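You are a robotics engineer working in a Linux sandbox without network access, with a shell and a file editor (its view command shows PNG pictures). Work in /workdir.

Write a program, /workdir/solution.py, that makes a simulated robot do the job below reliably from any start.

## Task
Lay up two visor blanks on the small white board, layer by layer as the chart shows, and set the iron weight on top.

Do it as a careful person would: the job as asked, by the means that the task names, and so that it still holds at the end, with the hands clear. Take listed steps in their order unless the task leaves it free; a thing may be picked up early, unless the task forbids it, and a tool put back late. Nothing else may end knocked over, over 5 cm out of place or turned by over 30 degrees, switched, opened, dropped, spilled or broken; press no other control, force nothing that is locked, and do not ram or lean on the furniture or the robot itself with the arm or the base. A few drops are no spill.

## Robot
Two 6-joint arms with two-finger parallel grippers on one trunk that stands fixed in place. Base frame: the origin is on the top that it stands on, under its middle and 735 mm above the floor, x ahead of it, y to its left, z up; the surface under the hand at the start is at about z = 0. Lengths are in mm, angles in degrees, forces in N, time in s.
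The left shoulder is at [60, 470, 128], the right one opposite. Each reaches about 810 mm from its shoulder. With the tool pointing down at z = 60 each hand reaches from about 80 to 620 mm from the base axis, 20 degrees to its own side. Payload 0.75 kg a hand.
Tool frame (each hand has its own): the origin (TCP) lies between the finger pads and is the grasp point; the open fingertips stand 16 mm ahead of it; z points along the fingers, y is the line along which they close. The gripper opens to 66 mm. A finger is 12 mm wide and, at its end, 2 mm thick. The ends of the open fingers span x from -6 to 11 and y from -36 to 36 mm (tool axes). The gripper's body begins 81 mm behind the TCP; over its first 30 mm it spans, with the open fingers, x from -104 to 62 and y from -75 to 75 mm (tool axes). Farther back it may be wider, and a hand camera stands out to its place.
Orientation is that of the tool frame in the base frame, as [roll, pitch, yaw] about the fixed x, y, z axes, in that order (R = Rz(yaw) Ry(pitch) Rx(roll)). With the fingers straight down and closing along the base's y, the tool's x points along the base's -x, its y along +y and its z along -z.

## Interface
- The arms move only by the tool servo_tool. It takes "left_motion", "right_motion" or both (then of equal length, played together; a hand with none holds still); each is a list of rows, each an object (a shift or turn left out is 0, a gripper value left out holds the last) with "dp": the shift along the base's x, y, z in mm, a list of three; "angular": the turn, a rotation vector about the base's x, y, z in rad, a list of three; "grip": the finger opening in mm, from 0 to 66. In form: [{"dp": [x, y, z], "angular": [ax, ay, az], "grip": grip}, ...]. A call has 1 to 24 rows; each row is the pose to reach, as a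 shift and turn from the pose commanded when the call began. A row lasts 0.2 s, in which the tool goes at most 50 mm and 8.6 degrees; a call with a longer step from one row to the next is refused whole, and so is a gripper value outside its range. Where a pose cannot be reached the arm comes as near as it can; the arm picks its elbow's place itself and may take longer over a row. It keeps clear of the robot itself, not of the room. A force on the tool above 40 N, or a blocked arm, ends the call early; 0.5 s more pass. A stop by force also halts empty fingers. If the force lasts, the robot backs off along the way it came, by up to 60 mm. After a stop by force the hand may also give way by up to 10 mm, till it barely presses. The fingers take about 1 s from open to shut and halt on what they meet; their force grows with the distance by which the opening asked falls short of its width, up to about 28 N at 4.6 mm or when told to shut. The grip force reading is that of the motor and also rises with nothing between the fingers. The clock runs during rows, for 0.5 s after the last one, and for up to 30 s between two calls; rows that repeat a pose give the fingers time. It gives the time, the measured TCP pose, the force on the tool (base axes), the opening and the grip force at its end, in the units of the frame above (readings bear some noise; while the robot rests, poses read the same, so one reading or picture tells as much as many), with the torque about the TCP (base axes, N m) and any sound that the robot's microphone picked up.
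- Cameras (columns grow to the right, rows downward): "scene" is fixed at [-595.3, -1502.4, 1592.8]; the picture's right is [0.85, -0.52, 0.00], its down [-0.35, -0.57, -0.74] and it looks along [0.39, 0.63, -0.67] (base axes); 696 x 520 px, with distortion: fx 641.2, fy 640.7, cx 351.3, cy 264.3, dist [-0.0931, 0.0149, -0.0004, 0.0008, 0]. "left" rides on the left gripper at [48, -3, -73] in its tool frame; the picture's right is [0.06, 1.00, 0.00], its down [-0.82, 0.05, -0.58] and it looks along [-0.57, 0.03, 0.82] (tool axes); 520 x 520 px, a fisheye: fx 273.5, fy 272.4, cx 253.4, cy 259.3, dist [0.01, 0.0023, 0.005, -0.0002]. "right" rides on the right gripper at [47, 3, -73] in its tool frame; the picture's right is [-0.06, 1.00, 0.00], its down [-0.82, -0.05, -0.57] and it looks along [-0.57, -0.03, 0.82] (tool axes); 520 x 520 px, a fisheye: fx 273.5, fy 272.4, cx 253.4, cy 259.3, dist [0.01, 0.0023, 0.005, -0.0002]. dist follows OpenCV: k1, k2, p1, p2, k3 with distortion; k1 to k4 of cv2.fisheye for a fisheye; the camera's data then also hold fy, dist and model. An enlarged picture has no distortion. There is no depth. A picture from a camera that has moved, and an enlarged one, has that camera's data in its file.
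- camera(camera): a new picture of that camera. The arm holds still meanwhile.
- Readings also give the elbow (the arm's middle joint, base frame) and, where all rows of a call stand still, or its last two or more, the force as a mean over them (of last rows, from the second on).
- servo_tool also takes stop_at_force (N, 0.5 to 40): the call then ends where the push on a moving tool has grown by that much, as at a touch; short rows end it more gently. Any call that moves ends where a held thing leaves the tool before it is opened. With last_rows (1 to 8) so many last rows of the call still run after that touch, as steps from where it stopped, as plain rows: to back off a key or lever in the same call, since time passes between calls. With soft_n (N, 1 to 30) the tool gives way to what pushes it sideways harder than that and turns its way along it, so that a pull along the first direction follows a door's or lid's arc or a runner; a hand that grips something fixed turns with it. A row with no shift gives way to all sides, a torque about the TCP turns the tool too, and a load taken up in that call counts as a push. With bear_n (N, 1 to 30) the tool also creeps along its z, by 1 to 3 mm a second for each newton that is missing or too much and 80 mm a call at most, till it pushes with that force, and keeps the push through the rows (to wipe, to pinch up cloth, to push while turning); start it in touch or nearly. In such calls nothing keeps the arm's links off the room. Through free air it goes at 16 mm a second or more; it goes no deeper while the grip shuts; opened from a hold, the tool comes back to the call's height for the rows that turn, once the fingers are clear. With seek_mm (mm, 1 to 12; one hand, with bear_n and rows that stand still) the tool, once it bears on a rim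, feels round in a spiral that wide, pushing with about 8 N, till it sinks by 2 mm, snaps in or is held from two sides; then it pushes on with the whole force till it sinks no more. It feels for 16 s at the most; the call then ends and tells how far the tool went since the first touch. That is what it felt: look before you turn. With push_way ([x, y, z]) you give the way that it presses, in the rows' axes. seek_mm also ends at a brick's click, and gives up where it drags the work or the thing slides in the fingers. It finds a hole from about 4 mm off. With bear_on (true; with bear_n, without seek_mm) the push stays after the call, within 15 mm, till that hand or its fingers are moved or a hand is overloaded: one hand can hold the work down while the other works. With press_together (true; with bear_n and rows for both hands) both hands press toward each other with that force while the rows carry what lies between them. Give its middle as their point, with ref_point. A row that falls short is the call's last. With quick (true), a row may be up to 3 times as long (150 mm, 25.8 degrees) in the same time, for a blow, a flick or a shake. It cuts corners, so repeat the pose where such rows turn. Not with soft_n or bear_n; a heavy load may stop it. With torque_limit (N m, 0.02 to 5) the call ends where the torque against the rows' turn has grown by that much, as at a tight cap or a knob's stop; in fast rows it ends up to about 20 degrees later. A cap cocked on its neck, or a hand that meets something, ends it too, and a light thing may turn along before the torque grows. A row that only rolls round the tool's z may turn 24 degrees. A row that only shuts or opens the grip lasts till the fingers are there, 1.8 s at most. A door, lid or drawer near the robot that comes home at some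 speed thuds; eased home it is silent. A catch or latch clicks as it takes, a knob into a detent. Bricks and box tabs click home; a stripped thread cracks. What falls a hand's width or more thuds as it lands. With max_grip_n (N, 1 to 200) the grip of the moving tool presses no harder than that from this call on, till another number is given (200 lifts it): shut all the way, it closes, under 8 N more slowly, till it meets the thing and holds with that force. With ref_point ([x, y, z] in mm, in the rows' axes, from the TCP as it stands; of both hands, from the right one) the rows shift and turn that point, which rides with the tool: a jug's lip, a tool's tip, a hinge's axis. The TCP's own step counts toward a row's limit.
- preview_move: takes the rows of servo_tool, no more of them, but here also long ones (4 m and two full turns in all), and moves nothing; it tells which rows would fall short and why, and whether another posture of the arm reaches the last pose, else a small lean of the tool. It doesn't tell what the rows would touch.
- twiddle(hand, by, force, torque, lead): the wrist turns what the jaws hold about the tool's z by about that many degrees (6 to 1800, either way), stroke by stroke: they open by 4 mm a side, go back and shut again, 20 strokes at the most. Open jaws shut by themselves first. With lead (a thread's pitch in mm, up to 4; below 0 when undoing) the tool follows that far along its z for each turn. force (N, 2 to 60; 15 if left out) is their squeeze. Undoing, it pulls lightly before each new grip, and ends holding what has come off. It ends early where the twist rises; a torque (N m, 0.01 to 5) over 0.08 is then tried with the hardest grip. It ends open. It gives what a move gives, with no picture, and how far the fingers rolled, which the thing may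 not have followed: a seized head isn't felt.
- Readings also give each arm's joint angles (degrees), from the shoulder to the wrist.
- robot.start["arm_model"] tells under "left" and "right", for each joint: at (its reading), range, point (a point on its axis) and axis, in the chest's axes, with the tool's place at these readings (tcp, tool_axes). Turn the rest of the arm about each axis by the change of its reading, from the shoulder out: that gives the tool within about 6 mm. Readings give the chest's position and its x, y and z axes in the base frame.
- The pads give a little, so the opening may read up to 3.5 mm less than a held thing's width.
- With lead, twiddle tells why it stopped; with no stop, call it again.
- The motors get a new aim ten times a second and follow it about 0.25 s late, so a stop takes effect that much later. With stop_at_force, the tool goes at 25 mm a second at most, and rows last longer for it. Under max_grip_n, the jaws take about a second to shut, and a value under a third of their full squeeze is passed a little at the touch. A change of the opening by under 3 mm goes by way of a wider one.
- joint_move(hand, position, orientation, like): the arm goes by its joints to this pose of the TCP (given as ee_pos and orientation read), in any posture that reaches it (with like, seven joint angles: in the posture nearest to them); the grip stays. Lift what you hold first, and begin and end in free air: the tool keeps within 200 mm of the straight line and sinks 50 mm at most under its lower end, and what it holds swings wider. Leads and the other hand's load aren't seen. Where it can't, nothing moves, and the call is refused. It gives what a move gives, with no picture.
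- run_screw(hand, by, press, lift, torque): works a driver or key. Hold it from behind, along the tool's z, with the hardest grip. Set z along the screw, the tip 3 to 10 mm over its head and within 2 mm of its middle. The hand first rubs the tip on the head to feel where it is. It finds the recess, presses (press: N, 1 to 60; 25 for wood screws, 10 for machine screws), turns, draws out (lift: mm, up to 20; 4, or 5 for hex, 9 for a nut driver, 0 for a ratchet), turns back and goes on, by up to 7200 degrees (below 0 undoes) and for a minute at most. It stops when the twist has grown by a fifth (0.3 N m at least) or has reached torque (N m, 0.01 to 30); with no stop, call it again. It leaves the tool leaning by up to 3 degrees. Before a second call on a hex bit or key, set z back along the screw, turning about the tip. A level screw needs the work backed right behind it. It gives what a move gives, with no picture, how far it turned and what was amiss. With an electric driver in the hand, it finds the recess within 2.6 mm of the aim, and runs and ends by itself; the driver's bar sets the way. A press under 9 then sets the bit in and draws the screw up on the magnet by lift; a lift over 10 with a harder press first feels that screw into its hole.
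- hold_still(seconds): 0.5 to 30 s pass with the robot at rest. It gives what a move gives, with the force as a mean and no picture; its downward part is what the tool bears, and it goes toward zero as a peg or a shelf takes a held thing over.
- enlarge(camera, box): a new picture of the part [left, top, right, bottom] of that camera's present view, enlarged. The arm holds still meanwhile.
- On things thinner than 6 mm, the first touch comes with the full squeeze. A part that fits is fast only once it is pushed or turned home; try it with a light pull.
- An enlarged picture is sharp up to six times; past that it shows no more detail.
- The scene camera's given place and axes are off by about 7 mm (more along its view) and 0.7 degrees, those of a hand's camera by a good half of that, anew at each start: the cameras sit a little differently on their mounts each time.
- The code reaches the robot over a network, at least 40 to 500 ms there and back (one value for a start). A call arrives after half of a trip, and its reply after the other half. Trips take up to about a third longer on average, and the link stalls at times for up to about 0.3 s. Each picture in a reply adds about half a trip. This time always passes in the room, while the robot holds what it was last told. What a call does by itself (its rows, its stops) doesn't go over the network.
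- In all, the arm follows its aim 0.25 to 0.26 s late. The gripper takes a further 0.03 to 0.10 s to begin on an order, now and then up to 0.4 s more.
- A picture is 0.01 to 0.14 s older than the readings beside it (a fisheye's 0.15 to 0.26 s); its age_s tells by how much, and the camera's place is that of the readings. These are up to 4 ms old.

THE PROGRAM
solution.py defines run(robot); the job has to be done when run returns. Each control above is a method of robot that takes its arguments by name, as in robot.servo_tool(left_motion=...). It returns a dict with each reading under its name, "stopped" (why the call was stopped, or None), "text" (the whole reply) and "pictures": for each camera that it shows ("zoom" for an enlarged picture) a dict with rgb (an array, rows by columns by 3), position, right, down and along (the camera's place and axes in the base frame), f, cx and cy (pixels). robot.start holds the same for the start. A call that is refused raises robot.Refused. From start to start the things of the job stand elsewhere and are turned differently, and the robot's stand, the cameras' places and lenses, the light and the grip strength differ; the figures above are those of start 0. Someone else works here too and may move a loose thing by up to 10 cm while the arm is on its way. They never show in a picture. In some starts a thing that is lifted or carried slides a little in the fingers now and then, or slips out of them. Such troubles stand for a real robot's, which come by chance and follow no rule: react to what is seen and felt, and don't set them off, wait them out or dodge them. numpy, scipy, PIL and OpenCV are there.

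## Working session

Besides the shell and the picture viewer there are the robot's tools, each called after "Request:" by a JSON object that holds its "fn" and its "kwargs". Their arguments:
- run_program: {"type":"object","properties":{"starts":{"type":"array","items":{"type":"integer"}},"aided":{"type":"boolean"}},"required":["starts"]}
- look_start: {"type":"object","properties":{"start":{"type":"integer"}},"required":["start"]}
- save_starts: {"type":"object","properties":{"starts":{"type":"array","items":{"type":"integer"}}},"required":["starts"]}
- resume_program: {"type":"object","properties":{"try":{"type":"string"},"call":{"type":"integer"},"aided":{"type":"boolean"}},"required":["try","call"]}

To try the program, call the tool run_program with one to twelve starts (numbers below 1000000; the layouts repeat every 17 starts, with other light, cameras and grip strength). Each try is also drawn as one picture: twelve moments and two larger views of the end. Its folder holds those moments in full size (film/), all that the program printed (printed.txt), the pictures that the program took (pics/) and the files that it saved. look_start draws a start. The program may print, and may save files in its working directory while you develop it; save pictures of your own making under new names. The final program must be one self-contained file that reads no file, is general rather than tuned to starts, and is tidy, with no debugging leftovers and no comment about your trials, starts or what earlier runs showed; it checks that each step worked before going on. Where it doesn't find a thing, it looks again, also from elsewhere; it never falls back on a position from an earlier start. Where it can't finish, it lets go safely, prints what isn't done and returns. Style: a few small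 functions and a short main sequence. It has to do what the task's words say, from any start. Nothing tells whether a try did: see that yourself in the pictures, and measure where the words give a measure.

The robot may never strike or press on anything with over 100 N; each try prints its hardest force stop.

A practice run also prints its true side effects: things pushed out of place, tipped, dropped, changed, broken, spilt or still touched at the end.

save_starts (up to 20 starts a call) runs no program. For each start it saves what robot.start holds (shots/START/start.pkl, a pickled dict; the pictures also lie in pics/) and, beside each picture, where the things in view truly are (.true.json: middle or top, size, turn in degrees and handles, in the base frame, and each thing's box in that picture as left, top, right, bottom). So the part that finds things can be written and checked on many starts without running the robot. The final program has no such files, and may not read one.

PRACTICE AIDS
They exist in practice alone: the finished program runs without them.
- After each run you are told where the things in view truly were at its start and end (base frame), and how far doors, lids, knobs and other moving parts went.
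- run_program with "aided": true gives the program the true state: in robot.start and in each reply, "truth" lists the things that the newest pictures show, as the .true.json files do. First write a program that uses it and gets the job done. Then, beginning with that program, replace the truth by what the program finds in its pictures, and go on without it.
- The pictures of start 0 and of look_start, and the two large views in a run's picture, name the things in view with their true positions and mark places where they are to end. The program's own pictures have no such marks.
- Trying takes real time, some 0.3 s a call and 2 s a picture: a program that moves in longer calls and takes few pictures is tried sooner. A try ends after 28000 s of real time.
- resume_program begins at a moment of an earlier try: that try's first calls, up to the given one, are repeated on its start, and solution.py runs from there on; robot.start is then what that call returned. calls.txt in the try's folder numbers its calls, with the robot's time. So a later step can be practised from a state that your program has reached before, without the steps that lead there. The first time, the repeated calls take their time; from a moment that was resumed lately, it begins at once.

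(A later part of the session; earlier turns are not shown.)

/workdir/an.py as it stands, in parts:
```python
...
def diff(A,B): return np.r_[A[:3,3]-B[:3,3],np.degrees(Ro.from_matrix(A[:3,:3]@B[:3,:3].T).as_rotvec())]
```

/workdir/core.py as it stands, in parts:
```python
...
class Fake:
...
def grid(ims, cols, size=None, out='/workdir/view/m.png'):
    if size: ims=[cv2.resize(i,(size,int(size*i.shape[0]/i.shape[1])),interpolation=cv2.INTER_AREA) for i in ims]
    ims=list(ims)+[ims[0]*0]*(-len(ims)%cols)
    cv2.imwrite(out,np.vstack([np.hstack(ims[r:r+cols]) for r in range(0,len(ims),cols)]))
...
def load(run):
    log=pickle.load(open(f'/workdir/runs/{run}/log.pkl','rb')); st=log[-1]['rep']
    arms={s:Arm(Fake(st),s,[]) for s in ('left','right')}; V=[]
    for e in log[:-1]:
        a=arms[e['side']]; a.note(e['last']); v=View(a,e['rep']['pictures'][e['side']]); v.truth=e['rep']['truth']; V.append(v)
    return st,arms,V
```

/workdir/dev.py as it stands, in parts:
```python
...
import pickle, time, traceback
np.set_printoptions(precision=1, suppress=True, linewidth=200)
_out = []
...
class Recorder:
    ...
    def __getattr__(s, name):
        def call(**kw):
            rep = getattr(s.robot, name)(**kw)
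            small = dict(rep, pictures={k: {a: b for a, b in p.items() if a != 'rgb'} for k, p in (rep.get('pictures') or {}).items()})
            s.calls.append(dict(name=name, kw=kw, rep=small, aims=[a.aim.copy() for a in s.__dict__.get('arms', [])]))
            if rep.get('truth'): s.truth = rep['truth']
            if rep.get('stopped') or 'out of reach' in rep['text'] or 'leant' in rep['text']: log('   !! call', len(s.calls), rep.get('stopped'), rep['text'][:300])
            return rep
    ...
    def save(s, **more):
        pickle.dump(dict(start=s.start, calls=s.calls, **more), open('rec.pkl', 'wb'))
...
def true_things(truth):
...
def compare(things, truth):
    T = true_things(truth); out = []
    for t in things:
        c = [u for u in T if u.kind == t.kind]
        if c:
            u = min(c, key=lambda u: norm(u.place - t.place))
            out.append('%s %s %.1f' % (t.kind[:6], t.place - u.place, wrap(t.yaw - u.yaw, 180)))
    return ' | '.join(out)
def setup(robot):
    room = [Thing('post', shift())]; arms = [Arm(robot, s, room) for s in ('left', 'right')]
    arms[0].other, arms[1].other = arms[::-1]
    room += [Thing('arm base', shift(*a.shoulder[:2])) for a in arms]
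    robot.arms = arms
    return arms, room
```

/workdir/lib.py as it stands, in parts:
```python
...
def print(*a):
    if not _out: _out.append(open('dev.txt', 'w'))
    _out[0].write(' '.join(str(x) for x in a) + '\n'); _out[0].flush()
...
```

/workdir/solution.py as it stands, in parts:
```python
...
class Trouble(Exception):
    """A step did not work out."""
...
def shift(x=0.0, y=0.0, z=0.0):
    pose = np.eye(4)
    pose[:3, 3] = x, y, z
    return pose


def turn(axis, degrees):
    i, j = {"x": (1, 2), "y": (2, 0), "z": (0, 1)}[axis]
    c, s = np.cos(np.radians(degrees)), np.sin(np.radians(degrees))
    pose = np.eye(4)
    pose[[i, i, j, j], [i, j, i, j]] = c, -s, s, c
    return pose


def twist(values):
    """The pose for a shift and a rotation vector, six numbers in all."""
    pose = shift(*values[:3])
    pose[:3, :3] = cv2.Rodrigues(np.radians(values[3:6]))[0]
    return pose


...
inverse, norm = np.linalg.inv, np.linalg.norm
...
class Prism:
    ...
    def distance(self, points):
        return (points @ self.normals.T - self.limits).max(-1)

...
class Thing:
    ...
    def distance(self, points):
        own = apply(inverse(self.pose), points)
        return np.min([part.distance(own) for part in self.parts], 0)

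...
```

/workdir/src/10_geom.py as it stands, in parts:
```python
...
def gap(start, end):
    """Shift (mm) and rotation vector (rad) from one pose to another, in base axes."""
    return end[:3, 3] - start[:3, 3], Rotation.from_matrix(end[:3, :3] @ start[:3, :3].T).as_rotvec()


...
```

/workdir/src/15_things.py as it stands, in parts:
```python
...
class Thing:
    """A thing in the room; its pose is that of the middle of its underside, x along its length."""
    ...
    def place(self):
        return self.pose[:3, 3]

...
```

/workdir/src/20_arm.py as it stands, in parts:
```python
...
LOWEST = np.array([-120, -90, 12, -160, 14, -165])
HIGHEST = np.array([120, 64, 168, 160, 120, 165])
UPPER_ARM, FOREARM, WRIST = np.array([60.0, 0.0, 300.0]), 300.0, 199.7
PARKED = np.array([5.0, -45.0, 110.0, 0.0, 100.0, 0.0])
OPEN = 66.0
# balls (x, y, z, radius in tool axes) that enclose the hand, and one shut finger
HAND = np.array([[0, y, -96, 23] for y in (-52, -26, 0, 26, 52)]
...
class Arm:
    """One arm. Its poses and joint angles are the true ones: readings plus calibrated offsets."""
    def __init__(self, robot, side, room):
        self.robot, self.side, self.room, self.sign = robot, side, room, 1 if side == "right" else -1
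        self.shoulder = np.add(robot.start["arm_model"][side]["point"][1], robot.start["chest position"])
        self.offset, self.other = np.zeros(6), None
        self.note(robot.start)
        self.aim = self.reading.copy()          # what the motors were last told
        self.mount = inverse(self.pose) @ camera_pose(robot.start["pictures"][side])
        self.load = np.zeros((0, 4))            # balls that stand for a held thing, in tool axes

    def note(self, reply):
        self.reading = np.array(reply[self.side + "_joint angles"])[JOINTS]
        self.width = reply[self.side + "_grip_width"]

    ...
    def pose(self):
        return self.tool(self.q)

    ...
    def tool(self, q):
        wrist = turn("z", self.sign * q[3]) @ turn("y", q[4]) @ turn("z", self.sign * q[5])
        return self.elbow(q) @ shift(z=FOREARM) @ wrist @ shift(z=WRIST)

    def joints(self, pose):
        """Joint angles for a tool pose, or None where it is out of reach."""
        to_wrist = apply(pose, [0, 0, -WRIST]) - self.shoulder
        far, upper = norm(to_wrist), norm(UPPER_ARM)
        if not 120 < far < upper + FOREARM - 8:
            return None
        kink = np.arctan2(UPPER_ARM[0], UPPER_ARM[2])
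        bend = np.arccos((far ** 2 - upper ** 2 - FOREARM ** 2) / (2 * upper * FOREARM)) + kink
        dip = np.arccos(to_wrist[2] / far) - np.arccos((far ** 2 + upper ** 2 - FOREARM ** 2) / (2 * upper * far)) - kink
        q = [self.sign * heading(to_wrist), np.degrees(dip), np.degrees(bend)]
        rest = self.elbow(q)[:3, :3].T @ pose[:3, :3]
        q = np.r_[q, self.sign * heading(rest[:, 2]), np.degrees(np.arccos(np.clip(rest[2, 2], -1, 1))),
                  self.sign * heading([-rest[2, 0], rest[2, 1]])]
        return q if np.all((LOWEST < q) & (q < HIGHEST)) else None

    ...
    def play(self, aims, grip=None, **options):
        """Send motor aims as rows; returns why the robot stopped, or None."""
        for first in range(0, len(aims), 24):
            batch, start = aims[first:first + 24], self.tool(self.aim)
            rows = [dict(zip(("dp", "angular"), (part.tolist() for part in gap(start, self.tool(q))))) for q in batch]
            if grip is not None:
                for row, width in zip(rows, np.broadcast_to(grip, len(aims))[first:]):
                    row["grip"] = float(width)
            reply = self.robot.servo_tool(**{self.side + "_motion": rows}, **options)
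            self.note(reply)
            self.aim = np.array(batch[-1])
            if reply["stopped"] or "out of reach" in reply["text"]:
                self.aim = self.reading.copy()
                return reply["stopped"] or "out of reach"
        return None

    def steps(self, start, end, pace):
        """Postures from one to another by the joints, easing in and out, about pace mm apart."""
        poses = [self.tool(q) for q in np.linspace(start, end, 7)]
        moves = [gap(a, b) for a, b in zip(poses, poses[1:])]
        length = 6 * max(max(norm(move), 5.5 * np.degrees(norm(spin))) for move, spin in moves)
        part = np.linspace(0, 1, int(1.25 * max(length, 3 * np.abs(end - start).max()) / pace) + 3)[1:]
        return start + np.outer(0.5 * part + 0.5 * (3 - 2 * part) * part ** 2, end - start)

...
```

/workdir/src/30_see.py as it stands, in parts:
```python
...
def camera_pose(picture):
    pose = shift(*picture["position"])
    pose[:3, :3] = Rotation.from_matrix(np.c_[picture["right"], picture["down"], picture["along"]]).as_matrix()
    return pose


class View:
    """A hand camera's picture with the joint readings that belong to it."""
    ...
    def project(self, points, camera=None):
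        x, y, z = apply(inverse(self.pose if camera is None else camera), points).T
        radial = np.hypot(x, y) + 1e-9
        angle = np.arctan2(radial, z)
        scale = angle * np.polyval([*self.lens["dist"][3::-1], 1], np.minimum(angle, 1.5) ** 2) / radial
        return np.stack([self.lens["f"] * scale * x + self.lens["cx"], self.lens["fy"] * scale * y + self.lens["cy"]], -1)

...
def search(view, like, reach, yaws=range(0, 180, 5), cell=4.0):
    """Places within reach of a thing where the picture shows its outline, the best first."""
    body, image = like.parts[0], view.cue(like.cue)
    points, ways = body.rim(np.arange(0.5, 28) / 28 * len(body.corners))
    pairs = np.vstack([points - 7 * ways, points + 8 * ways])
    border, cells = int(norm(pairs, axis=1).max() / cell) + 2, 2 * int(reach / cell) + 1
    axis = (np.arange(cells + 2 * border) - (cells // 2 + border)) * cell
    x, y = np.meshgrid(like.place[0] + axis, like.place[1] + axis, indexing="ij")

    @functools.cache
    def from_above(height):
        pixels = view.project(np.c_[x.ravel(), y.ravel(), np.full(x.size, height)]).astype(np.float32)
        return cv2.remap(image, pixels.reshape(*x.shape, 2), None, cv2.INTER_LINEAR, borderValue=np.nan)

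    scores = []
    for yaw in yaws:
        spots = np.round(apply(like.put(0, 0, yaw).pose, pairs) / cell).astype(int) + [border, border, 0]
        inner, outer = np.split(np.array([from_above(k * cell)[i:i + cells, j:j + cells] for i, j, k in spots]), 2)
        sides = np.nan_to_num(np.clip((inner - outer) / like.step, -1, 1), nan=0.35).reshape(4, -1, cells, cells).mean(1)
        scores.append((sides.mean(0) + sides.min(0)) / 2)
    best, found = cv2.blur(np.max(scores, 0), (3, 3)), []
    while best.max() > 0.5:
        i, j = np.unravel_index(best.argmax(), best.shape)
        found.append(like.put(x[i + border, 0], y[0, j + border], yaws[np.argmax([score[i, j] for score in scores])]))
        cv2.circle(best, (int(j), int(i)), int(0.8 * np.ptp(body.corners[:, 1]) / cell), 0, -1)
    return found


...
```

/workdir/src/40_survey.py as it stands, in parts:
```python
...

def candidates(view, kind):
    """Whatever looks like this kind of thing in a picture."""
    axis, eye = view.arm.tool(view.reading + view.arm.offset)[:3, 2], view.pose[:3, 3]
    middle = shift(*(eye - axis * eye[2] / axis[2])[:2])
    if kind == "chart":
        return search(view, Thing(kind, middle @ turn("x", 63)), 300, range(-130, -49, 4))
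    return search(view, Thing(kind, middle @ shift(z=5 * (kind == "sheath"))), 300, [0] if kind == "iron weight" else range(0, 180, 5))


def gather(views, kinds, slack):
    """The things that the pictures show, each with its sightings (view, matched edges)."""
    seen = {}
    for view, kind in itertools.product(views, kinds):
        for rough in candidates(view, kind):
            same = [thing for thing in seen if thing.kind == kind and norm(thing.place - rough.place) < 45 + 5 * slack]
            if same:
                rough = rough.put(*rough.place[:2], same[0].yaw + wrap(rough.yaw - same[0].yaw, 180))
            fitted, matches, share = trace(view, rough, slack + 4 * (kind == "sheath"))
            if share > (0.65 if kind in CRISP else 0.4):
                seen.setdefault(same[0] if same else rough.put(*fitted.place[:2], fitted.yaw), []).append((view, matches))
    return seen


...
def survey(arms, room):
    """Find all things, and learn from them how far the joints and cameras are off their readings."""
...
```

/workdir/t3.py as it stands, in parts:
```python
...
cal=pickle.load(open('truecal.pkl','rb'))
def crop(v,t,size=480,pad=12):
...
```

View /workdir/view/m.png

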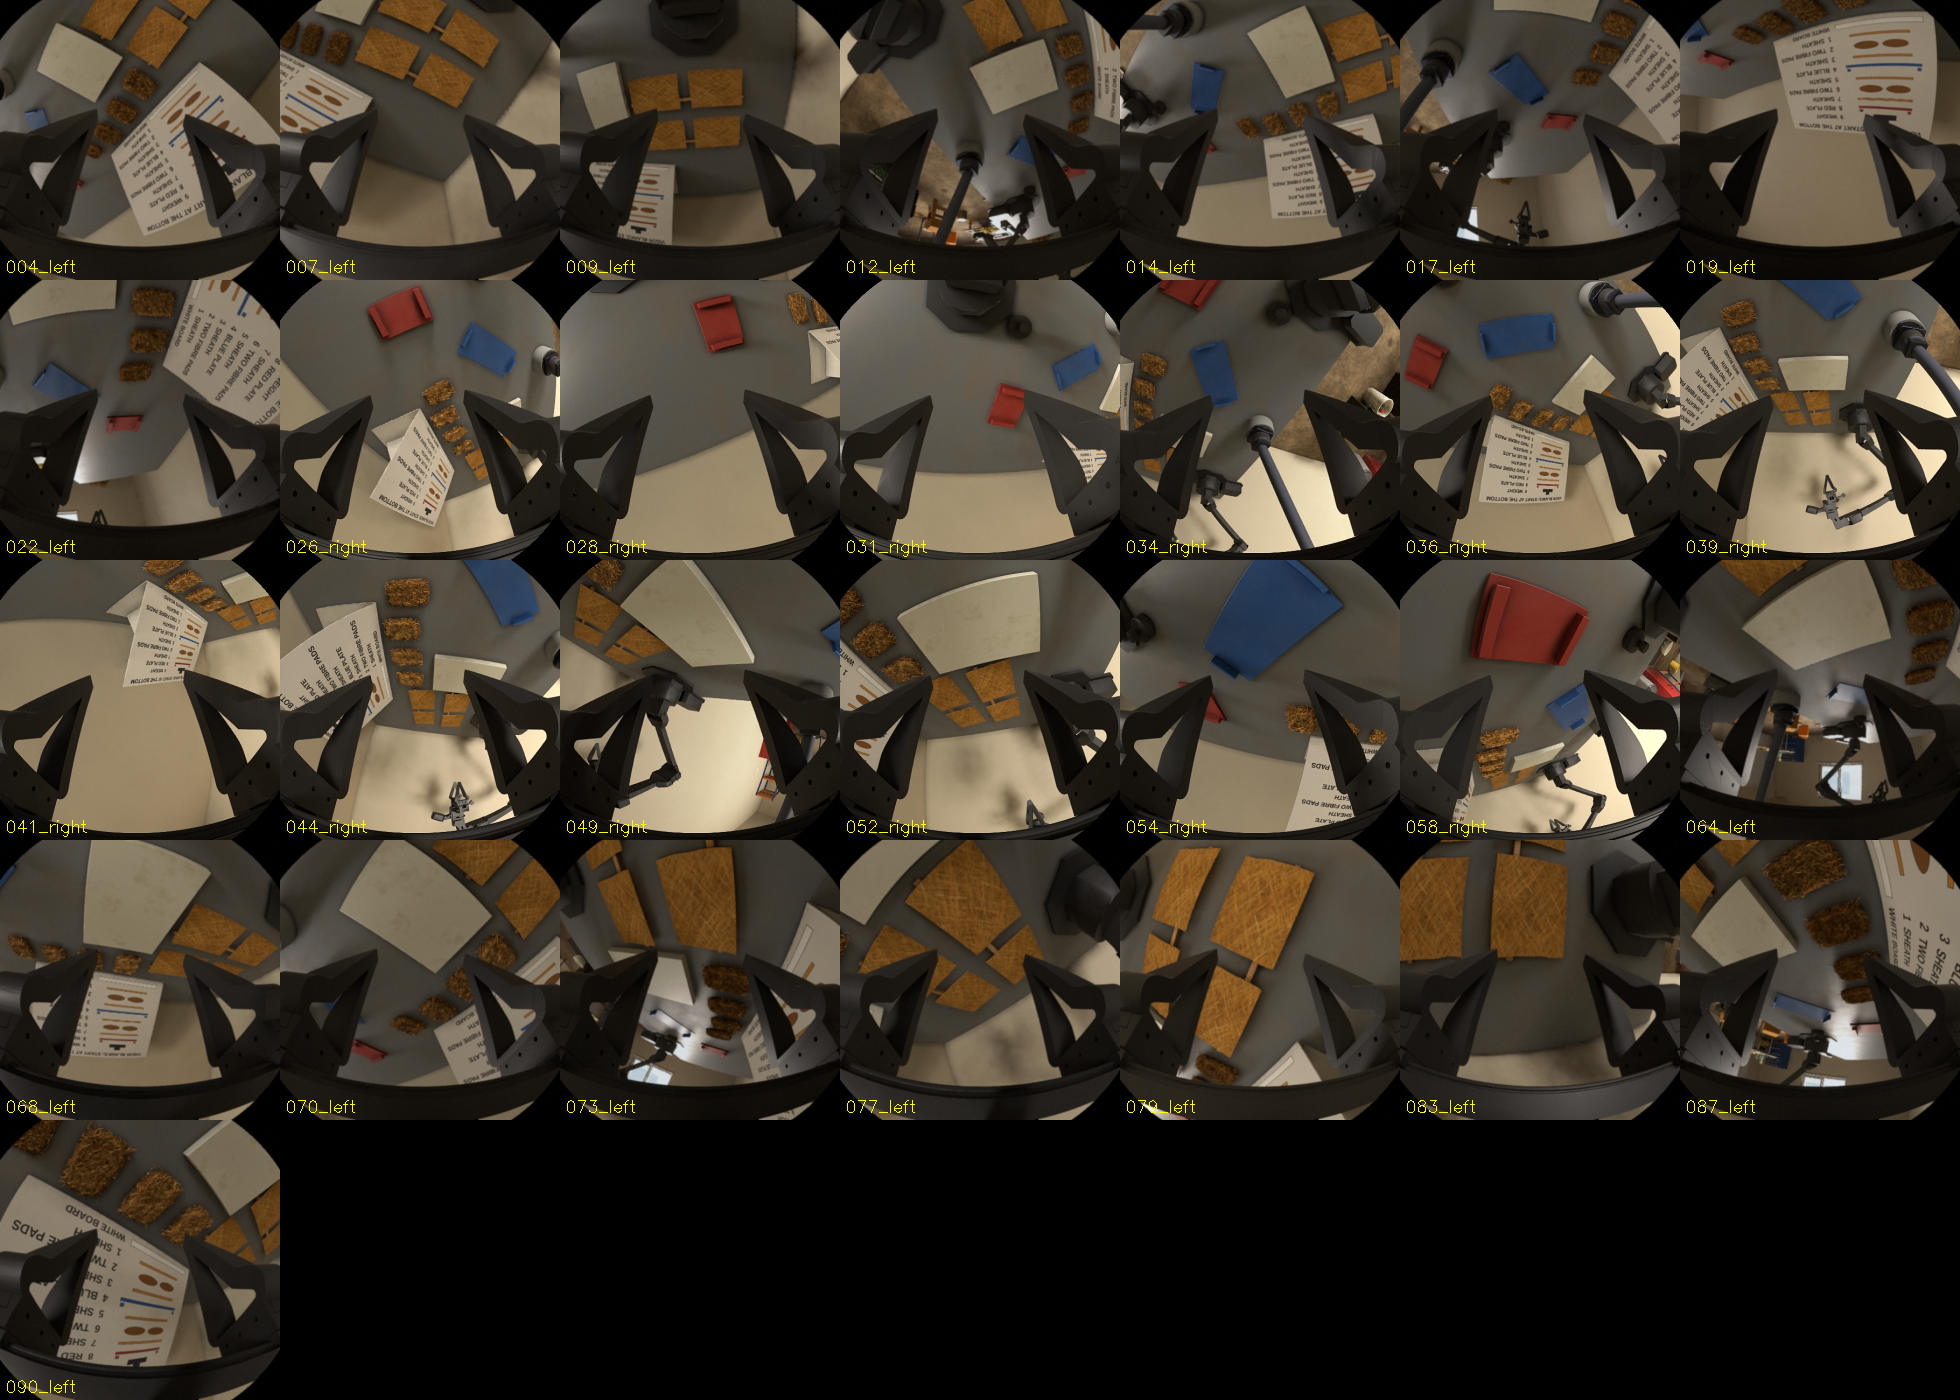

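```bash
cd /workdir && cat >> core.py <<'E'
exec(open('/workdir/dev.py').read().replace('np.set_printoptions','#'))
log=print
def rec(run):
    R=pickle.load(open(f'/workdir/runs/{run}/rec.pkl','rb'))
    files=sorted(_g.glob(f'/workdir/runs/{run}/pics/*.png'),key=lambda f:int(f.split('/')[-1].split('_')[0])); files=[f for f in files if not f.split('/')[-1].startswith('000')]; it=iter(files)
    for c in R['calls']:
        for k,p in c['rep']['pictures'].items(): p['file']=next(it)
    return R
def views_of(R):
    arms,room=setup(Fake(R['start'])); V=[]
    for i,c in enumerate(R['calls']):
        if c['name']=='camera' and c['kw']['camera']!='scene':
            a=arms[c['kw']['camera']=='right']; p=c['rep']['pictures'][a.side]; p['rgb']=cv2.imread(p['file'])[:,:,::-1]
            v=View(a,p); v.call=i+1; v.truth=c['rep'].get('truth'); V.append(v)
        elif 'left_joint angles' in c['rep']:
            for a in arms: a.note(c['rep'])
    return arms,room,V
E
cat > t5.py <<'E'
exec(open('/workdir/core.py').read())
R=rec('007_start4'); C=R['calls']; arms,room=setup(Fake(R['start']))
prev=[a.reading.copy() for a in arms]
for i,c in enumerate(C[:72]):
    if c['name']=='camera':
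        k=c['kw']['camera']=='right'; a=arms[k]; a.note(C[i-1]['rep'])
        print(k*1,np.round(a.reading).astype(int),np.sign(np.round(a.reading-prev[k])).astype(int),c['aims'][k]-a.reading, C[i-1]['rep'][a.side+'_wrist_force']); prev[k]=a.reading.copy()
E
python3 t5.py
```

```text
0 [ 33  15  52   0 113 -30] [ 1  1 -1  1  1 -1] [ 0.28  0.42 -0.44 -0.5   0.12 -0.43] [-11.3, 8.5, -9.7]
0 [  6   2  71   0 108  29] [-1 -1  1 -1 -1  1] [-0.56 -1.52  0.65  0.4  -0.32  0.03] [12.2, -2.6, 8.2]
0 [ -2 -39 109   0 110 -11] [-1 -1  1  1  1 -1] [ 0.62 -0.06  0.63 -0.3  -0.07  0.42] [5.9, -2.2, 6.0]
0 [ 63 -18  90   1 108 -60] [ 1  1 -1  1 -1 -1] [ 1.03  0.15  0.19 -1.1  -0.84  0.3 ] [-1.8, 7.2, -6.2]
0 [ 66 -10  84   0  91  29] [ 1  1 -1 -1 -1  1] [-0.47  0.27 -0.02  0.3  -0.35 -0.3 ] [-1.8, 5.9, -4.1]
0 [ 70 -11  93   1  69 -21] [ 1 -1  1  1 -1 -1] [ 0.29 -1.32  0.37 -0.54 -0.05  0.08] [2.8, -7.5, 4.7]
0 [ 38 -31 130   4  22  -4] [-1 -1  1  1 -1  1] [ 0.19 -0.65  0.25 -1.33 -0.56  1.34] [6.5, -6.3, 3.3]
0 [ 54   5  80   1  70 -40] [ 1  1 -1 -1  1 -1] [ 0.27  0.47 -0.8  -0.8  -0.06  0.17] [-5.1, 8.8, -5.5]
1 [ 32  17  48   2 116 -30] [-1 -1  1  1  1 -1] [ 1.02 -1.79  4.33 -1.6  -3.34 -0.08] [-9.9, -6.5, -8.7]
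1 [  5   2  70   1 109  28] [-1 -1  1 -1 -1  1] [ 0.68 -2.07  3.1  -1.   -1.73  0.77] [10.8, 2.1, 6.4]
1 [ -3 -38 107   2 111 -12] [-1 -1  1  1  1 -1] [ 2.41 -1.26  2.87 -1.6  -1.72  1.51] [3.9, 0.2, 4.4]
1 [ 63 -17  89   1 110 -59] [ 1  1 -1  0 -1 -1] [ 1.56 -0.99  2.63 -1.4  -3.24  0.53] [-2.4, -5.2, -5.6]
1 [ 65 -10  84   2  91  28] [ 1  1 -1  0 -1  1] [ 0.79  0.55  0.8  -1.22 -0.94  0.65] [-1.9, -4.5, -3.5]
1 [ 69 -10  92   2  70 -21] [ 1 -1  1  1 -1 -1] [ 1.1  -1.58  2.25 -2.01 -2.47  0.91] [2.5, 5.8, 3.5]
1 [ 37 -30 128   8  23  -8] [-1 -1  1  1 -1  1] [ 1.15 -0.31  1.59 -5.96 -2.47  6.09] [3.4, 4.3, 3.1]
1 [ 53   6  78   2  72 -40] [ 1  1 -1 -1  1 -1] [ 1.04 -0.29  1.45 -1.92 -2.36  1.06] [-5.3, -7.6, -5.1]
1 [  57   34   66   40   65 -110] [ 1  1 -1  1 -1 -1] [ 0.38 -0.84  2.96  1.51 -4.2  -2.35] [-4.5, -9.3, -0.2]
1 [74 40 43 -1 72 -2] [ 1  1 -1 -1  1  1] [ 0.8   0.35 -0.   -1.9  -0.68  1.19] [-5.0, -16.8, -4.8]
1 [ 78  28  75 -20  97  88] [ 1 -1  1 -1  1  1] [-0.15 -0.73 -0.22  0.35  0.39  0.55] [3.3, 11.3, -0.7]
1 [ 15  24  84  13  96 -92] [-1 -1  1  1  0 -1] [ 0.18 -2.52  2.32 -0.12 -3.38 -0.38] [10.7, 3.9, -0.7]
0 [  30   -2  111   31   78 -108] [-1 -1  1  1  1 -1] [ 0.58  0.2   0.34 -0.46 -1.32 -0.1 ] [0.9, -0.3, 3.3]
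0 [ 86  -4 114 -32  78 106] [ 1 -1  1 -1  0  1] [-0.65 -1.27  0.3   0.54 -0.98 -0.33] [1.3, -9.7, 1.5]
0 [57  2 99  0 78 -2] [-1  1 -1  1  1 -1] [-0.23  0.75 -0.84 -0.01  0.26 -0.38] [-5.5, 7.9, -3.3]
0 [ 11  23  83  16  94 -92] [-1  1 -1  1  1 -1] [ 0.08  0.17 -0.54 -0.38 -0.54 -0.11] [-6.8, 2.2, -0.3]
0 [ 46   0 116 -16  86  95] [ 1 -1  1 -1 -1  1] [-0.44 -1.18  0.31  0.27 -0.92 -0.02] [6.6, -6.5, 0.5]
0 [  9  22  89 -13  91 -63] [-1  1 -1  1  1 -1] [ 0.35  0.74 -1.03 -0.73  0.12  0.48] [-12.0, 0.9, -1.9]
0 [-37  -2 121   9  84  51] [-1 -1  1  1 -1  1] [-0.6  -0.5   0.17  0.85 -0.45 -0.35] [7.5, 5.2, -0.9]
0 [ 32  35  59  18  94 -92] [ 1  1 -1  1  1 -1] [ 0.54  0.03 -0.7  -0.55 -0.54 -0.05] [-12.8, 8.2, -2.9]
0 [ 55  49  32 -20 105  84] [ 1  1 -1 -1  1  1] [-0.32 -0.24 -0.23  0.78 -0.51  0.22] [-11.0, 17.5, -5.0]
```

```bash
cd /workdir && cat > t5.py <<'E'
exec(open('/workdir/core.py').read())
R=rec('007_start4'); C=R['calls']; arms,room=setup(Fake(R['start']))
print(R['start']['right_ee_pos'],R['start']['right_orientation'],arms[1].pose[:3,3])
for i,c in enumerate(C[:50]):
    if c['name']=='servo_tool':
        k='right_motion' in c['kw']; a=arms[k]; a.note(c['rep'])
        d,r=gap(a.pose,a.tool(C[i+1]['aims'][k]))
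        print(i+1,a.side,len(c['kw'][a.side+'_motion']),d,np.degrees(r),c['rep']['t'],c['rep']['text'][:150].split('t:')[0].replace('\n',' '))
print(C[0]['rep']['text'])
E
python3 t5.py
```

```text
[290.1, -13.2, 212.1] [-179.3, -0.3, -179.9] [289.81 -13.08 211.76]
1 right 23 [ -0.89   1.73 -10.37] [-1.36 -0.41 -0.28] 5.2 
2 left 13 [ 1.14 -1.19 -0.89] [ 0.44 -0.17 -0.51] 8.4 
4 left 17 [-4.91  2.62  6.05] [-0.5  -1.15  0.47] 12.5 
6 left 9 [-0.97 -0.56 -2.97] [ 0.27  0.51 -0.1 ] 15.0 
8 left 22 [ 0.57 -3.1  -1.66] [ 0.02 -1.16 -0.4 ] 20.1 
10 left 18 [ 2.54 -1.22 -1.25] [-0.17  0.15  0.1 ] 24.4 
12 left 12 [-1.86  4.37  6.6 ] [-0.76 -0.81 -0.14] 27.5 
14 left 12 [-0.61  1.26  3.74] [-0.45 -0.84  0.32] 30.5 
16 left 13 [ 2.4  -2.58  1.62] [ 0.11 -0.82 -0.04] 33.8 
18 left 18 [-2.9   1.42 -3.46] [0.09 0.29 0.44] 38.1 
19 right 13 [-1.59  1.76 -7.9 ] [-0.79 -1.45  0.42] 41.3 
21 right 17 [-6.79  0.23 -2.75] [-0.88 -0.78 -0.41] 45.4 
23 right 9 [ -2.79   0.81 -11.11] [-1.5  -0.04  0.33] 47.9 
25 right 22 [-0.78  3.53 -8.92] [ 0.84 -1.9   0.58] 52.9 
27 right 18 [ 0.87  3.34 -7.33] [-0.79 -0.74 -0.17] 57.2 
29 right 12 [-1.83 -2.   -0.47] [ 1.14 -2.06 -0.03] 60.3 
31 right 12 [ 0.15 -1.28 -4.35] [ 0.06 -1.19 -1.27] 63.4 
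33 right 13 [-0.1   3.62 -3.94] [ 0.08 -1.89 -0.13] 66.7 
35 right 19 [ -3.23   0.56 -11.15] [-1.1   0.18 -0.7 ] 71.2 
36 right 24 [ 0.07  4.69 -3.93] [ 1.8  -1.93 -0.6 ] 91.7 
37 right 8 [-1.08  3.92 -4.63] [ 2.15 -1.17 -0.8 ] 93.9 
39 right 18 [-1.68  3.05 -2.6 ] [-0.02 -1.45 -0.46] 98.2 
41 right 19 [-0.18 -0.49  6.24] [ 0.77 -0.04 -0.85] 102.7 
43 right 24 [-0.16  0.4   3.95] [ 0.78 -3.35  0.11] 108.2 
44 right 3 [0.21 1.13 3.76] [ 0.77 -3.51 -0.14] 109.3 
46 right 22 [ -1.37   1.61 -11.01] [-1.2   0.07 -0.58] 114.4 
47 left 24 [ 0.51 -2.27 -4.52] [ 0.26 -0.62 -0.19] 119.7 
48 left 3 [ 0.87 -2.04 -4.09] [ 0.24 -0.88 -0.18] 120.9 
50 left 24 [1.93 0.59 3.89] [-1.11  0.15  0.3 ] 126.4 
t: 5.2
left_ee_pos: [387.6, 426.2, 294.1]
left_orientation: [179.9, -0.6, 180.0]
left_wrist_force: [1.1, -0.7, 0.5]
left_moment: [0.05, 0.04, -0.02]
left_grip_width: 65.9
left_grip_force: 0.0
left_joint angles: [7.7, -3.9, 0.0, 81.9, 0.0, 102.6, 7.6]
left_elbow: [99.2, 464.8, 431.0]
right_ee_pos: [213.8, -458.2, 326.6]
right_orientation: [178.5, 14.7, -175.2]
right_wrist_force: [3.2, 1.7, 6.1]
right_moment: [-0.06, 0.13, -0.05]
right_grip_width: 65.9
right_grip_force: 0.1
right_joint angles: [1.3, -43.8, 0.0, 107.3, 2.4, 101.9, -3.0]
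right_elbow: [-103.9, -473.9, 385.9]
right joints allow a turn about the tool's z of: [170.0, -170.0]
chest position: [-0.0, -0.0, 128.1]
chest axes: [[1.0, 0.0, 0.0], [0.0, 1.0, 0.0], [0.0, 0.0, 1.0]]
```

```bash
cd /workdir && cat > t6.py <<'E'
exec(open('/workdir/t3.py').read().split("if __name__")[0])
R=rec('007_start4'); arms,room,V=views_of(R)
arms[1].offset=np.array([-0.8,-0.1,0,3.2,-0.4,1.]); arms[1].mount[:3,3]=[48.9,2.3,-76.1]
w=[t for t in true_things(R['start']['truth']) if t.kind=='iron weight'][0]; ims=[]
for v in V:
    p=v.project(w.place[None])[0]
    if v.arm.side=='right' and (p>5).all() and (p<515).all() and p[1]<230:
        w2=Thing(w.kind,w.pose); im=crop(v,w2,320,20); ims.append(im)
st,arms,V=load('006_start11')
for s,a in arms.items(): a.offset,a.mount=cal['006_start11'][s]
for v in V:
  for w in [t for t in true_things(v.truth) if t.kind=='iron weight']:
    p=v.project(w.place[None])[0]
    if v.arm.side=='right' and (p>15).all() and (p<505).all() and p[1]<330: ims.append(crop(v,w,320,20))
grid(ims,5)
E
python3 t6.py
```

```text
(no output)
```

View /workdir/view/m.png

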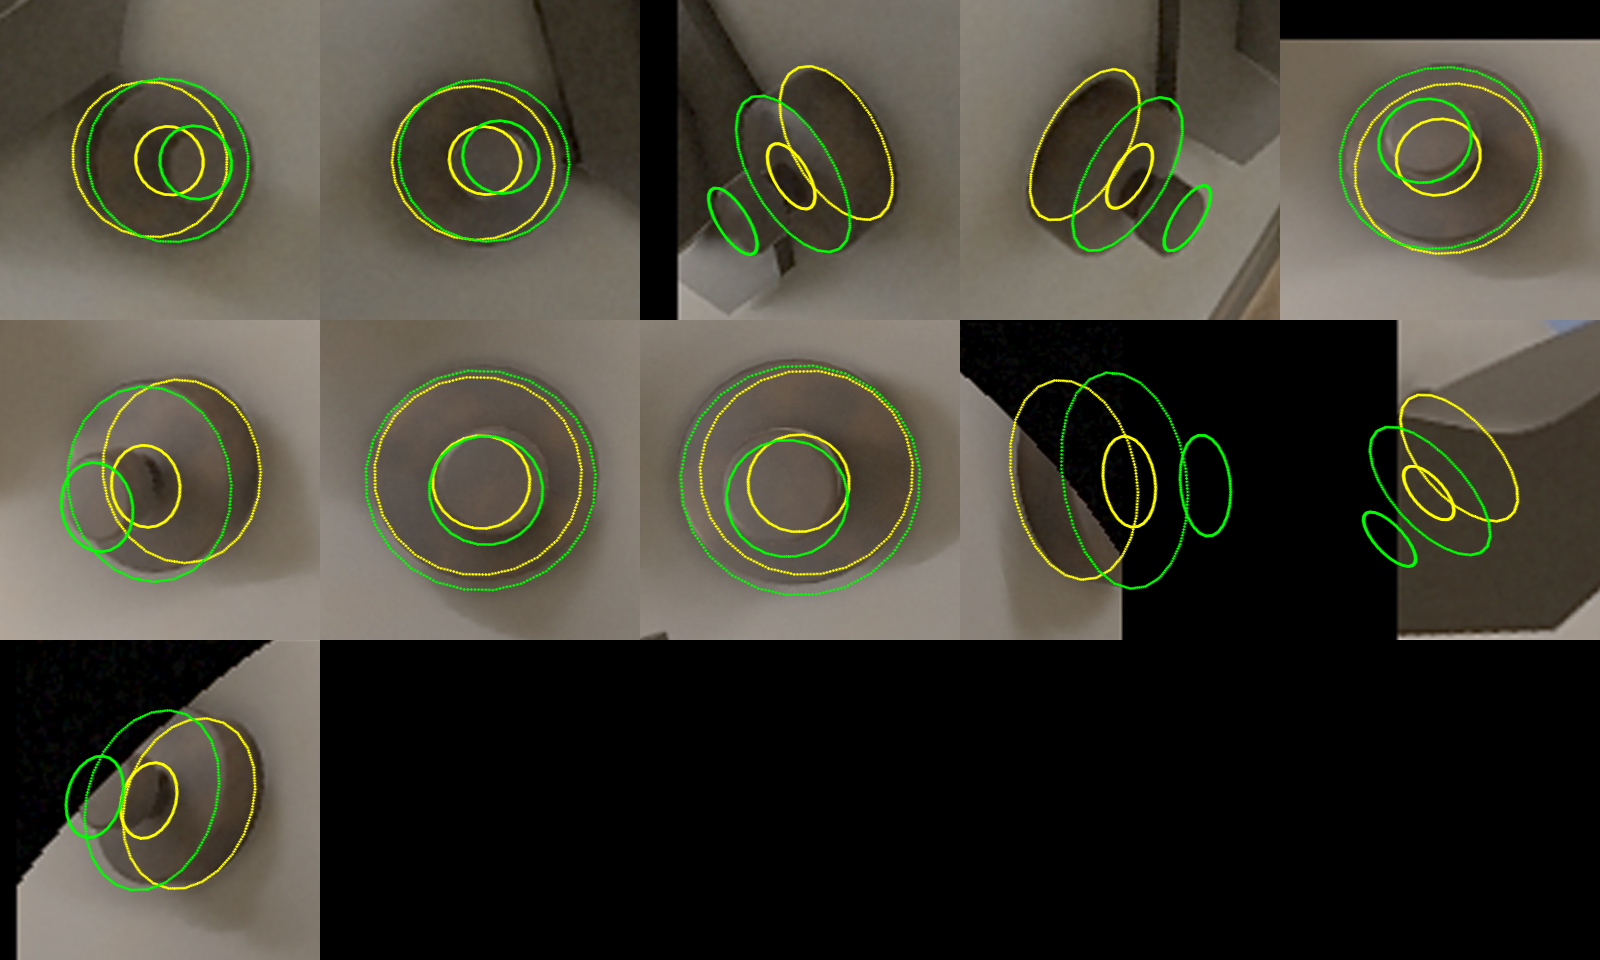

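```bash
cd /workdir && python3 - <<'E'
s=open('/workdir/src/20_arm.py').read()
s=s.replace('''OPEN = 66.0
''','''PLAY = np.array([0.25, 1.0, 0.45, 0.3, 0.25, 0.25])   # how far friction lets each joint trail its aim
OPEN = 66.0
''')
s=s.replace('''        self.aim = self.reading.copy()          # what the motors were last told
        self.mount = inverse(self.pose) @ camera_pose(robot.start["pictures"][side])
''','''        self.mount = inverse(self.pose) @ camera_pose(robot.start["pictures"][side])
        self.aim = self.reading.copy()          # what the motors were last told
        self.trail = np.zeros(6)                # how far the joints are thought to trail that aim
''')
s=s.replace('''            self.aim = np.array(batch[-1])
            if reply["stopped"] or "out of reach" in reply["text"]:
                self.aim = self.reading.copy()
''','''            for aim in batch:
                self.aim, self.trail = aim, np.clip(self.trail + aim - self.aim, -PLAY, PLAY)
            if reply["stopped"] or "out of reach" in reply["text"]:
                self.aim, self.trail = self.reading.copy(), np.zeros(6)
''')
s=s.replace('''    def steps(self''','''    def follow(self, postures, grip=None, **options):
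        """Pass through these postures, with the aim leading each joint by its friction."""
        aims, aim, trail = [], self.aim, self.trail
        for step in np.diff([self.q, *postures], axis=0):
            lead = np.clip(trail + PLAY * step / 0.2, -PLAY, PLAY)
            aim, trail = aim + step + lead - trail, lead
            aims.append(aim)
        return self.play(aims, grip, **options)

    def glide(self, poses, pace=10.0, grip=None, **options):
        """Move the tool along straight lines through these poses, pace mm a row."""
        postures = []
        for start, end in zip([self.pose, *poses], poses):
            move, spin = gap(start, end)
            count = int(max(norm(move), 5.5 * np.degrees(norm(spin))) / pace) + 1
            for part in np.linspace(0, 1, count + 1)[1:]:
                pose = twist([0, 0, 0, *np.degrees(spin) * part]) @ start
                pose[:3, 3] = start[:3, 3] + part * move
                postures.append(self.joints(pose, 3))
        if any(q is None for q in postures):
            raise Trouble("the %s arm cannot reach there" % self.side)
        return self.follow(postures, None if grip is None else np.linspace(self.width, grip, len(postures) + 1)[1:].clip(0, OPEN), **options)

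    def settle(self, pose, within=1.2):
        """Correct what is left of the way to a pose."""
        for _ in range(5):
            move, spin = gap(self.pose, pose)
            if norm(move) < within and np.degrees(norm(spin)) < within:
                break
            self.glide([pose])

    def steps(self''')
s=s.replace('''    def joints(self, pose):''','''    def joints(self, pose, spare=0):''').replace("np.all((LOWEST < q) & (q < HIGHEST))","np.all((LOWEST - spare < q) & (q < HIGHEST + spare))").replace("upper + FOREARM - 8:","upper + FOREARM - 10 + 2 * spare:")
s=s.replace('''    def note(self, reply):''','''    def wake(self):
        """Make the place where the arm stands its aim."""
        start, side = self.robot.start, self.side
        self.note(self.robot.joint_move(hand=side, position=start[side + "_ee_pos"], orientation=start[side + "_orientation"],
                                        like=start[side + "_joint angles"]))

    def note(self, reply):''')
open('/workdir/src/20_arm.py','w').write(s)
s=open('/workdir/src/40_survey.py').read()
a=s.index('def candidates'); b=s.index('def gather')
s=s[:a]+'''def candidates(view, kind):
    """Whatever looks like this kind of thing in a picture, seen steeply enough and clear of the robot."""
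    axis, eye = view.arm.tool(view.reading + view.arm.offset)[:3, 2], view.pose[:3, 3]
    middle = shift(*(eye - axis * eye[2] / axis[2])[:2])
    if kind == "chart":
        return search(view, Thing(kind, middle @ turn("x", 63)), 300, range(-130, -49, 4))
    found = search(view, Thing(kind, middle @ shift(z=5 * (kind == "sheath"))), 300, [0] if kind == "iron weight" else range(0, 180, 5))
    return [thing for thing in found if norm(thing.place - eye) < 1.55 * eye[2]
            and all(fixed.distance(thing.place) > 15 for fixed in view.arm.room if fixed.cue is None)]


'''+s[b:]
open('/workdir/src/40_survey.py','w').write(s)
s=open('/workdir/src/30_see.py').read()
s=s.replace("pairs = np.vstack([points - 7 * ways, points + 8 * ways])","pairs = np.vstack([points - 8 * ways, points + 8 * ways]) - [0, 0, (body.high - body.low) / 2]")
open('/workdir/src/30_see.py','w').write(s)
E
cat >> dev.py <<'E'
def freeze(arms, room, **more):
    return dict(arms=[{k: v for k, v in a.__dict__.items() if k not in ('robot', 'room', 'other')} for a in arms], room=[(t.kind, t.pose) for t in room], **more)
def thaw(robot, state):
    room = [Thing(k, p) for k, p in state['room']]; arms = [Arm.__new__(Arm) for _ in range(2)]
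    for a, d, o in zip(arms, state['arms'], arms[::-1]): a.__dict__.update(d, robot=robot, room=room, other=o)
    robot.arms = arms
    return arms, room
def zoom(robot, view, P, half=50):
    u, v = np.clip(view.project(np.array([P], float))[0], half, 520 - half)
    return robot.enlarge(camera=view.arm.side, box=[int(u - half), int(v - half), int(u + half), int(v + half)])
def show(robot, name='sheath', near=None):
    for t in robot.truth:
        if name in t['name'] and (near is None or norm(np.subtract(t['centre'][:2], near[:2])) < 110):
            log('   TRUTH', t['name'], t['centre'], t.get('own_corners', t.get('corners', t.get('yaw'))), t.get('top_z'), t.get('lies_open', t.get('tilt')))
E
cat > exp.py <<'E'
def run(robot):
    robot = Recorder(robot); arms, room = setup(robot); t0 = time.process_time(); state = None
    try:
        for a in arms: a.wake()
        things = survey(arms, room)
        arms[0].play([arms[0].aim])
        log('cpu', time.process_time() - t0, 'calls', len(robot.calls))
        for a in arms: log(a.side, a.offset, a.mount[:3, 3])
        log(compare(room[3:], robot.start['truth']))
        state = freeze(arms, room, call=len(robot.calls))
    except Exception:
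        log(traceback.format_exc())
    robot.save(state=state)
E
cat > build.py <<'E'
import sys, glob, pickle, base64
src=''.join(open(f).read() for f in sorted(glob.glob('/workdir/src/*.py')))
if len(sys.argv)>1 and sys.argv[1]=='final':
    open('/workdir/solution.py','w').write(src); sys.exit()
src+=open('/workdir/dev.py').read()
if len(sys.argv)>1:
    R=pickle.load(open(f'/workdir/runs/{sys.argv[1]}/rec.pkl','rb'))
    st=R['states'][int(sys.argv[2])] if len(sys.argv)>2 else R['state']; print('resume at call',st['call'])
    src+='import base64\nSTATE = pickle.loads(base64.b64decode(%r))\n'%base64.b64encode(pickle.dumps(st))
else: src+='STATE = None\n'
open('/workdir/solution.py','w').write(src+open('/workdir/exp.py').read())
compile(open('/workdir/solution.py').read(),'s','exec')
E
python3 build.py
```

```text
(no output)
```

Request:
{"fn": "run_program", "kwargs": {"starts": [2,0], "aided": true}}

```text
start 2: the program ran to its end; ended at 226 s after 84 calls; force stops 0; side effects: none; picture: runs/008_start2/film.png
truly, at the start (base frame, mm): sheath piece middle [255.0, 245.0, 7.0], its own corners [[305.0, 176.0, 12.0], [305.0, 315.0, 12.0], [207.0, 316.0, 1.0], [206.0, 174.0, 1.0]], 100% lying open; sheath piece middle [255.0, 415.0, 7.0], its own corners [[305.0, 345.0, 12.0], [304.0, 485.0, 12.0], [205.0, 485.0, 1.0], [204.0, 344.0, 1.0]], 100% lying open; sheath piece middle [395.0, 245.0, 7.0], its own corners [[445.0, 174.0, 12.0], [443.0, 314.0, 12.0], [346.0, 314.0, 1.0], [346.0, 175.0, 1.0]], 100% lying open; sheath piece middle [395.0, 415.0, 7.0], its own corners [[445.0, 345.0, 12.0], [444.0, 484.0, 12.0], [344.0, 486.0, 1.0], [344.0, 345.0, 1.0]], 100% lying open; fibre pad middle [430.0, 110.0, 7.0]; fibre pad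 middle [430.0, 15.0, 7.0]; fibre pad middle [430.0, -80.0, 7.0]; fibre pad middle [405.0, -176.0, 7.0]; blue parting plate middle [119.0, -181.0, 11.0], turned 138.0 degrees; red press plate middle [425.0, -345.0, 13.0], turned 92.0 degrees; iron weight middle [213.0, -343.0, 23.0], turned -71.0 degrees; small white board middle [275.0, 40.0, 8.0], turned -90.0 degrees; layer chart middle [581.0, 53.0, 133.0], turned -89.0 degrees
truly, at the end (base frame, mm): sheath piece middle [255.0, 245.0, 7.0], its own corners [[305.0, 176.0, 12.0], [305.0, 315.0, 12.0], [207.0, 316.0, 1.0], [206.0, 174.0, 1.0]], 100% lying open; sheath piece middle [255.0, 415.0, 7.0], its own corners [[305.0, 345.0, 12.0], [304.0, 485.0, 12.0], [205.0, 485.0, 1.0], [204.0, 344.0, 1.0]], 100% lying open; sheath piece middle [395.0, 245.0, 7.0], its own corners [[445.0, 174.0, 12.0], [443.0, 314.0, 12.0], [346.0, 314.0, 1.0], [346.0, 175.0, 1.0]], 100% lying open; sheath piece middle [395.0, 415.0, 7.0], its own corners [[445.0, 345.0, 12.0], [444.0, 484.0, 12.0], [344.0, 486.0, 1.0], [344.0, 345.0, 1.0]], 100% lying open; fibre pad middle [430.0, 110.0, 7.0]; fibre pad middle [430.0, 15.0, 7.0]; fibre pad middle [430.0, -80.0, 7.0]; fibre pad middle [405.0, -176.0, 7.0]; blue parting plate middle [119.0, -181.0, 11.0], turned 138.0 degrees; red press plate middle [425.0, -345.0, 13.0], turned 92.0 degrees; iron weight middle [213.0, -343.0, 23.0], turned -71.0 degrees; small white board middle [275.0, 40.0, 8.0], turned -90.0 degrees

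start 0: the program ran to its end; ended at 22 s after 10 calls; force stops 0; side effects: none; picture: runs/008_start0/film.png
truly, at the start (base frame, mm): sheath piece middle [255.0, 195.0, 7.0], its own corners [[305.0, 126.0, 12.0], [305.0, 265.0, 12.0], [207.0, 266.0, 1.0], [206.0, 124.0, 1.0]], 100% lying open; sheath piece middle [255.0, 365.0, 7.0], its own corners [[305.0, 295.0, 12.0], [304.0, 435.0, 12.0], [205.0, 435.0, 1.0], [204.0, 294.0, 1.0]], 100% lying open; sheath piece middle [395.0, 195.0, 7.0], its own corners [[445.0, 124.0, 12.0], [443.0, 264.0, 12.0], [346.0, 264.0, 1.0], [346.0, 125.0, 1.0]], 100% lying open; sheath piece middle [395.0, 365.0, 7.0], its own corners [[445.0, 295.0, 12.0], [444.0, 434.0, 12.0], [344.0, 436.0, 1.0], [344.0, 295.0, 1.0]], 100% lying open; fibre pad middle [430.0, 60.0, 7.0]; fibre pad middle [430.0, -35.0, 7.0]; fibre pad middle [430.0, -130.0, 7.0]; fibre pad middle [405.0, -226.0, 7.0]; blue parting plate middle [223.0, -291.0, 11.0], turned 19.0 degrees; red press plate middle [447.0, -337.0, 13.0], turned 80.0 degrees; iron weight middle [222.0, -450.0, 23.0], turned -136.0 degrees; small white board middle [214.0, -32.0, 8.0], turned -119.0 degrees; layer chart middle [616.0, -23.0, 133.0], turned -89.0 degrees
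truly, at the end (base frame, mm): sheath piece middle [255.0, 195.0, 7.0], its own corners [[305.0, 126.0, 12.0], [305.0, 265.0, 12.0], [207.0, 266.0, 1.0], [206.0, 124.0, 1.0]], 100% lying open; sheath piece middle [255.0, 365.0, 7.0], its own corners [[305.0, 295.0, 12.0], [304.0, 435.0, 12.0], [205.0, 435.0, 1.0], [204.0, 294.0, 1.0]], 100% lying open; sheath piece middle [395.0, 195.0, 7.0], its own corners [[445.0, 124.0, 12.0], [443.0, 264.0, 12.0], [346.0, 264.0, 1.0], [346.0, 125.0, 1.0]], 100% lying open; sheath piece middle [395.0, 365.0, 7.0], its own corners [[445.0, 295.0, 12.0], [444.0, 434.0, 12.0], [344.0, 436.0, 1.0], [344.0, 295.0, 1.0]], 100% lying open; fibre pad middle [430.0, 60.0, 7.0]; fibre pad middle [430.0, -35.0, 7.0]; fibre pad middle [430.0, -130.0, 7.0]; fibre pad middle [405.0, -226.0, 7.0]; blue parting plate middle [223.0, -291.0, 11.0], turned 19.0 degrees; red press plate middle [447.0, -337.0, 13.0], turned 80.0 degrees; iron weight middle [222.0, -450.0, 23.0], turned -136.0 degrees; small white board middle [214.0, -32.0, 8.0], turned -119.0 degrees
```

```bash
cd /workdir && cat runs/008_start2/dev.txt runs/008_start0/dev.txt
```

```text
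   !! call 83 None t: 225.1
left_ee_pos: [152.3, 349.0, 309.1]
left_orientation: [-179.7, -0.4, 76.2]
left_wrist_force: [5.7, 8.3, -6.9]
left_moment: [-0.03, -0.07, 0.04]
left_grip_width: 65.9
left_grip_force: 0.1
left_joint angles: [53.0, -35.9, 0.0, 105.9, -0.2, 110.6, -51.0]
left_elbow: [-16.9, 571.8, 406.1]
right_
   !! call 84 stopped in row 3 (left hand): the arm was blocked (upper arm on something outside); the commanded pose is now the measured one t: 226.1
left_ee_pos: [151.1, 345.9, 308.5]
left_orientation: [-179.4, -0.6, 74.5]
left_wrist_force: [0.7, -1.5, 2.3]
left_moment: [0.12, 0.01, 0.0]
left_grip_width: 65.9
left_grip_force: 0.0
left_joint angles: [54.0, -35.4, 0.0, 105.7, -0.2, 110.7, -51.6]
left_elbow: [-13.9, 570.9, 407.1]
right_ee_
Traceback (most recent call last):
  File "solution.py", line 649, in run
    things = survey(arms, room)
  File "solution.py", line 561, in survey
    views = photograph(arms, lambda arm: [(x + dx, -arm.sign * (y + dy), z, far, arm.sign * spin, lean) for x, y, z, far, spin, lean in SIGHTS])
  File "solution.py", line 542, in photograph
    views += [arm.look_at(np.array(sight[:3], float), *sight[3:]) for sight in sights(arm)]
              ~~~~~~~~~~~^^^^^^^^^^^^^^^^^^^^^^^^^^^^^^^^^^^^^^^^
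  File "solution.py", line 340, in look_at
    self.travel(self.joints(pose), grip=OPEN)
    ~~~~~~~~~~~^^^^^^^^^^^^^^^^^^^^^^^^^^^^^^
  File "solution.py", line 321, in travel
    raise Trouble("the %s arm was stopped: %s" % (self.side, stopped))
<run_path>.Trouble: the left arm was stopped: stopped in row 3 (left hand): the arm was blocked (upper arm on something outside); the commanded pose is now the measured one

   !! call 10 stopped in row 12 (left hand): the arm was blocked (upper arm on something outside); the commanded pose is now the measured one t: 21.9
left_ee_pos: [226.0, 373.0, 308.9]
left_orientation: [-179.8, -1.0, 116.7]
left_wrist_force: [2.1, -2.3, 2.7]
left_moment: [0.07, -0.09, -0.01]
left_grip_width: 65.9
left_grip_force: 0.1
left_joint angles: [30.7, -28.6, 0.0, 101.4, -0.4, 108.1, -32.8]
left_elbow: [-18.1, 517.0, 420.1]
right_
Traceback (most recent call last):
  File "solution.py", line 649, in run
    things = survey(arms, room)
  File "solution.py", line 561, in survey
    views = photograph(arms, lambda arm: [(x + dx, -arm.sign * (y + dy), z, far, arm.sign * spin, lean) for x, y, z, far, spin, lean in SIGHTS])
  File "solution.py", line 542, in photograph
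    views += [arm.look_at(np.array(sight[:3], float), *sight[3:]) for sight in sights(arm)]
              ~~~~~~~~~~~^^^^^^^^^^^^^^^^^^^^^^^^^^^^^^^^^^^^^^^^
  File "solution.py", line 340, in look_at
    self.travel(self.joints(pose), grip=OPEN)
    ~~~~~~~~~~~^^^^^^^^^^^^^^^^^^^^^^^^^^^^^^
  File "solution.py", line 321, in travel
    raise Trouble("the %s arm was stopped: %s" % (self.side, stopped))
<run_path>.Trouble: the left arm was stopped: stopped in row 12 (left hand): the arm was blocked (upper arm on something outside); the commanded pose is now the measured one
```

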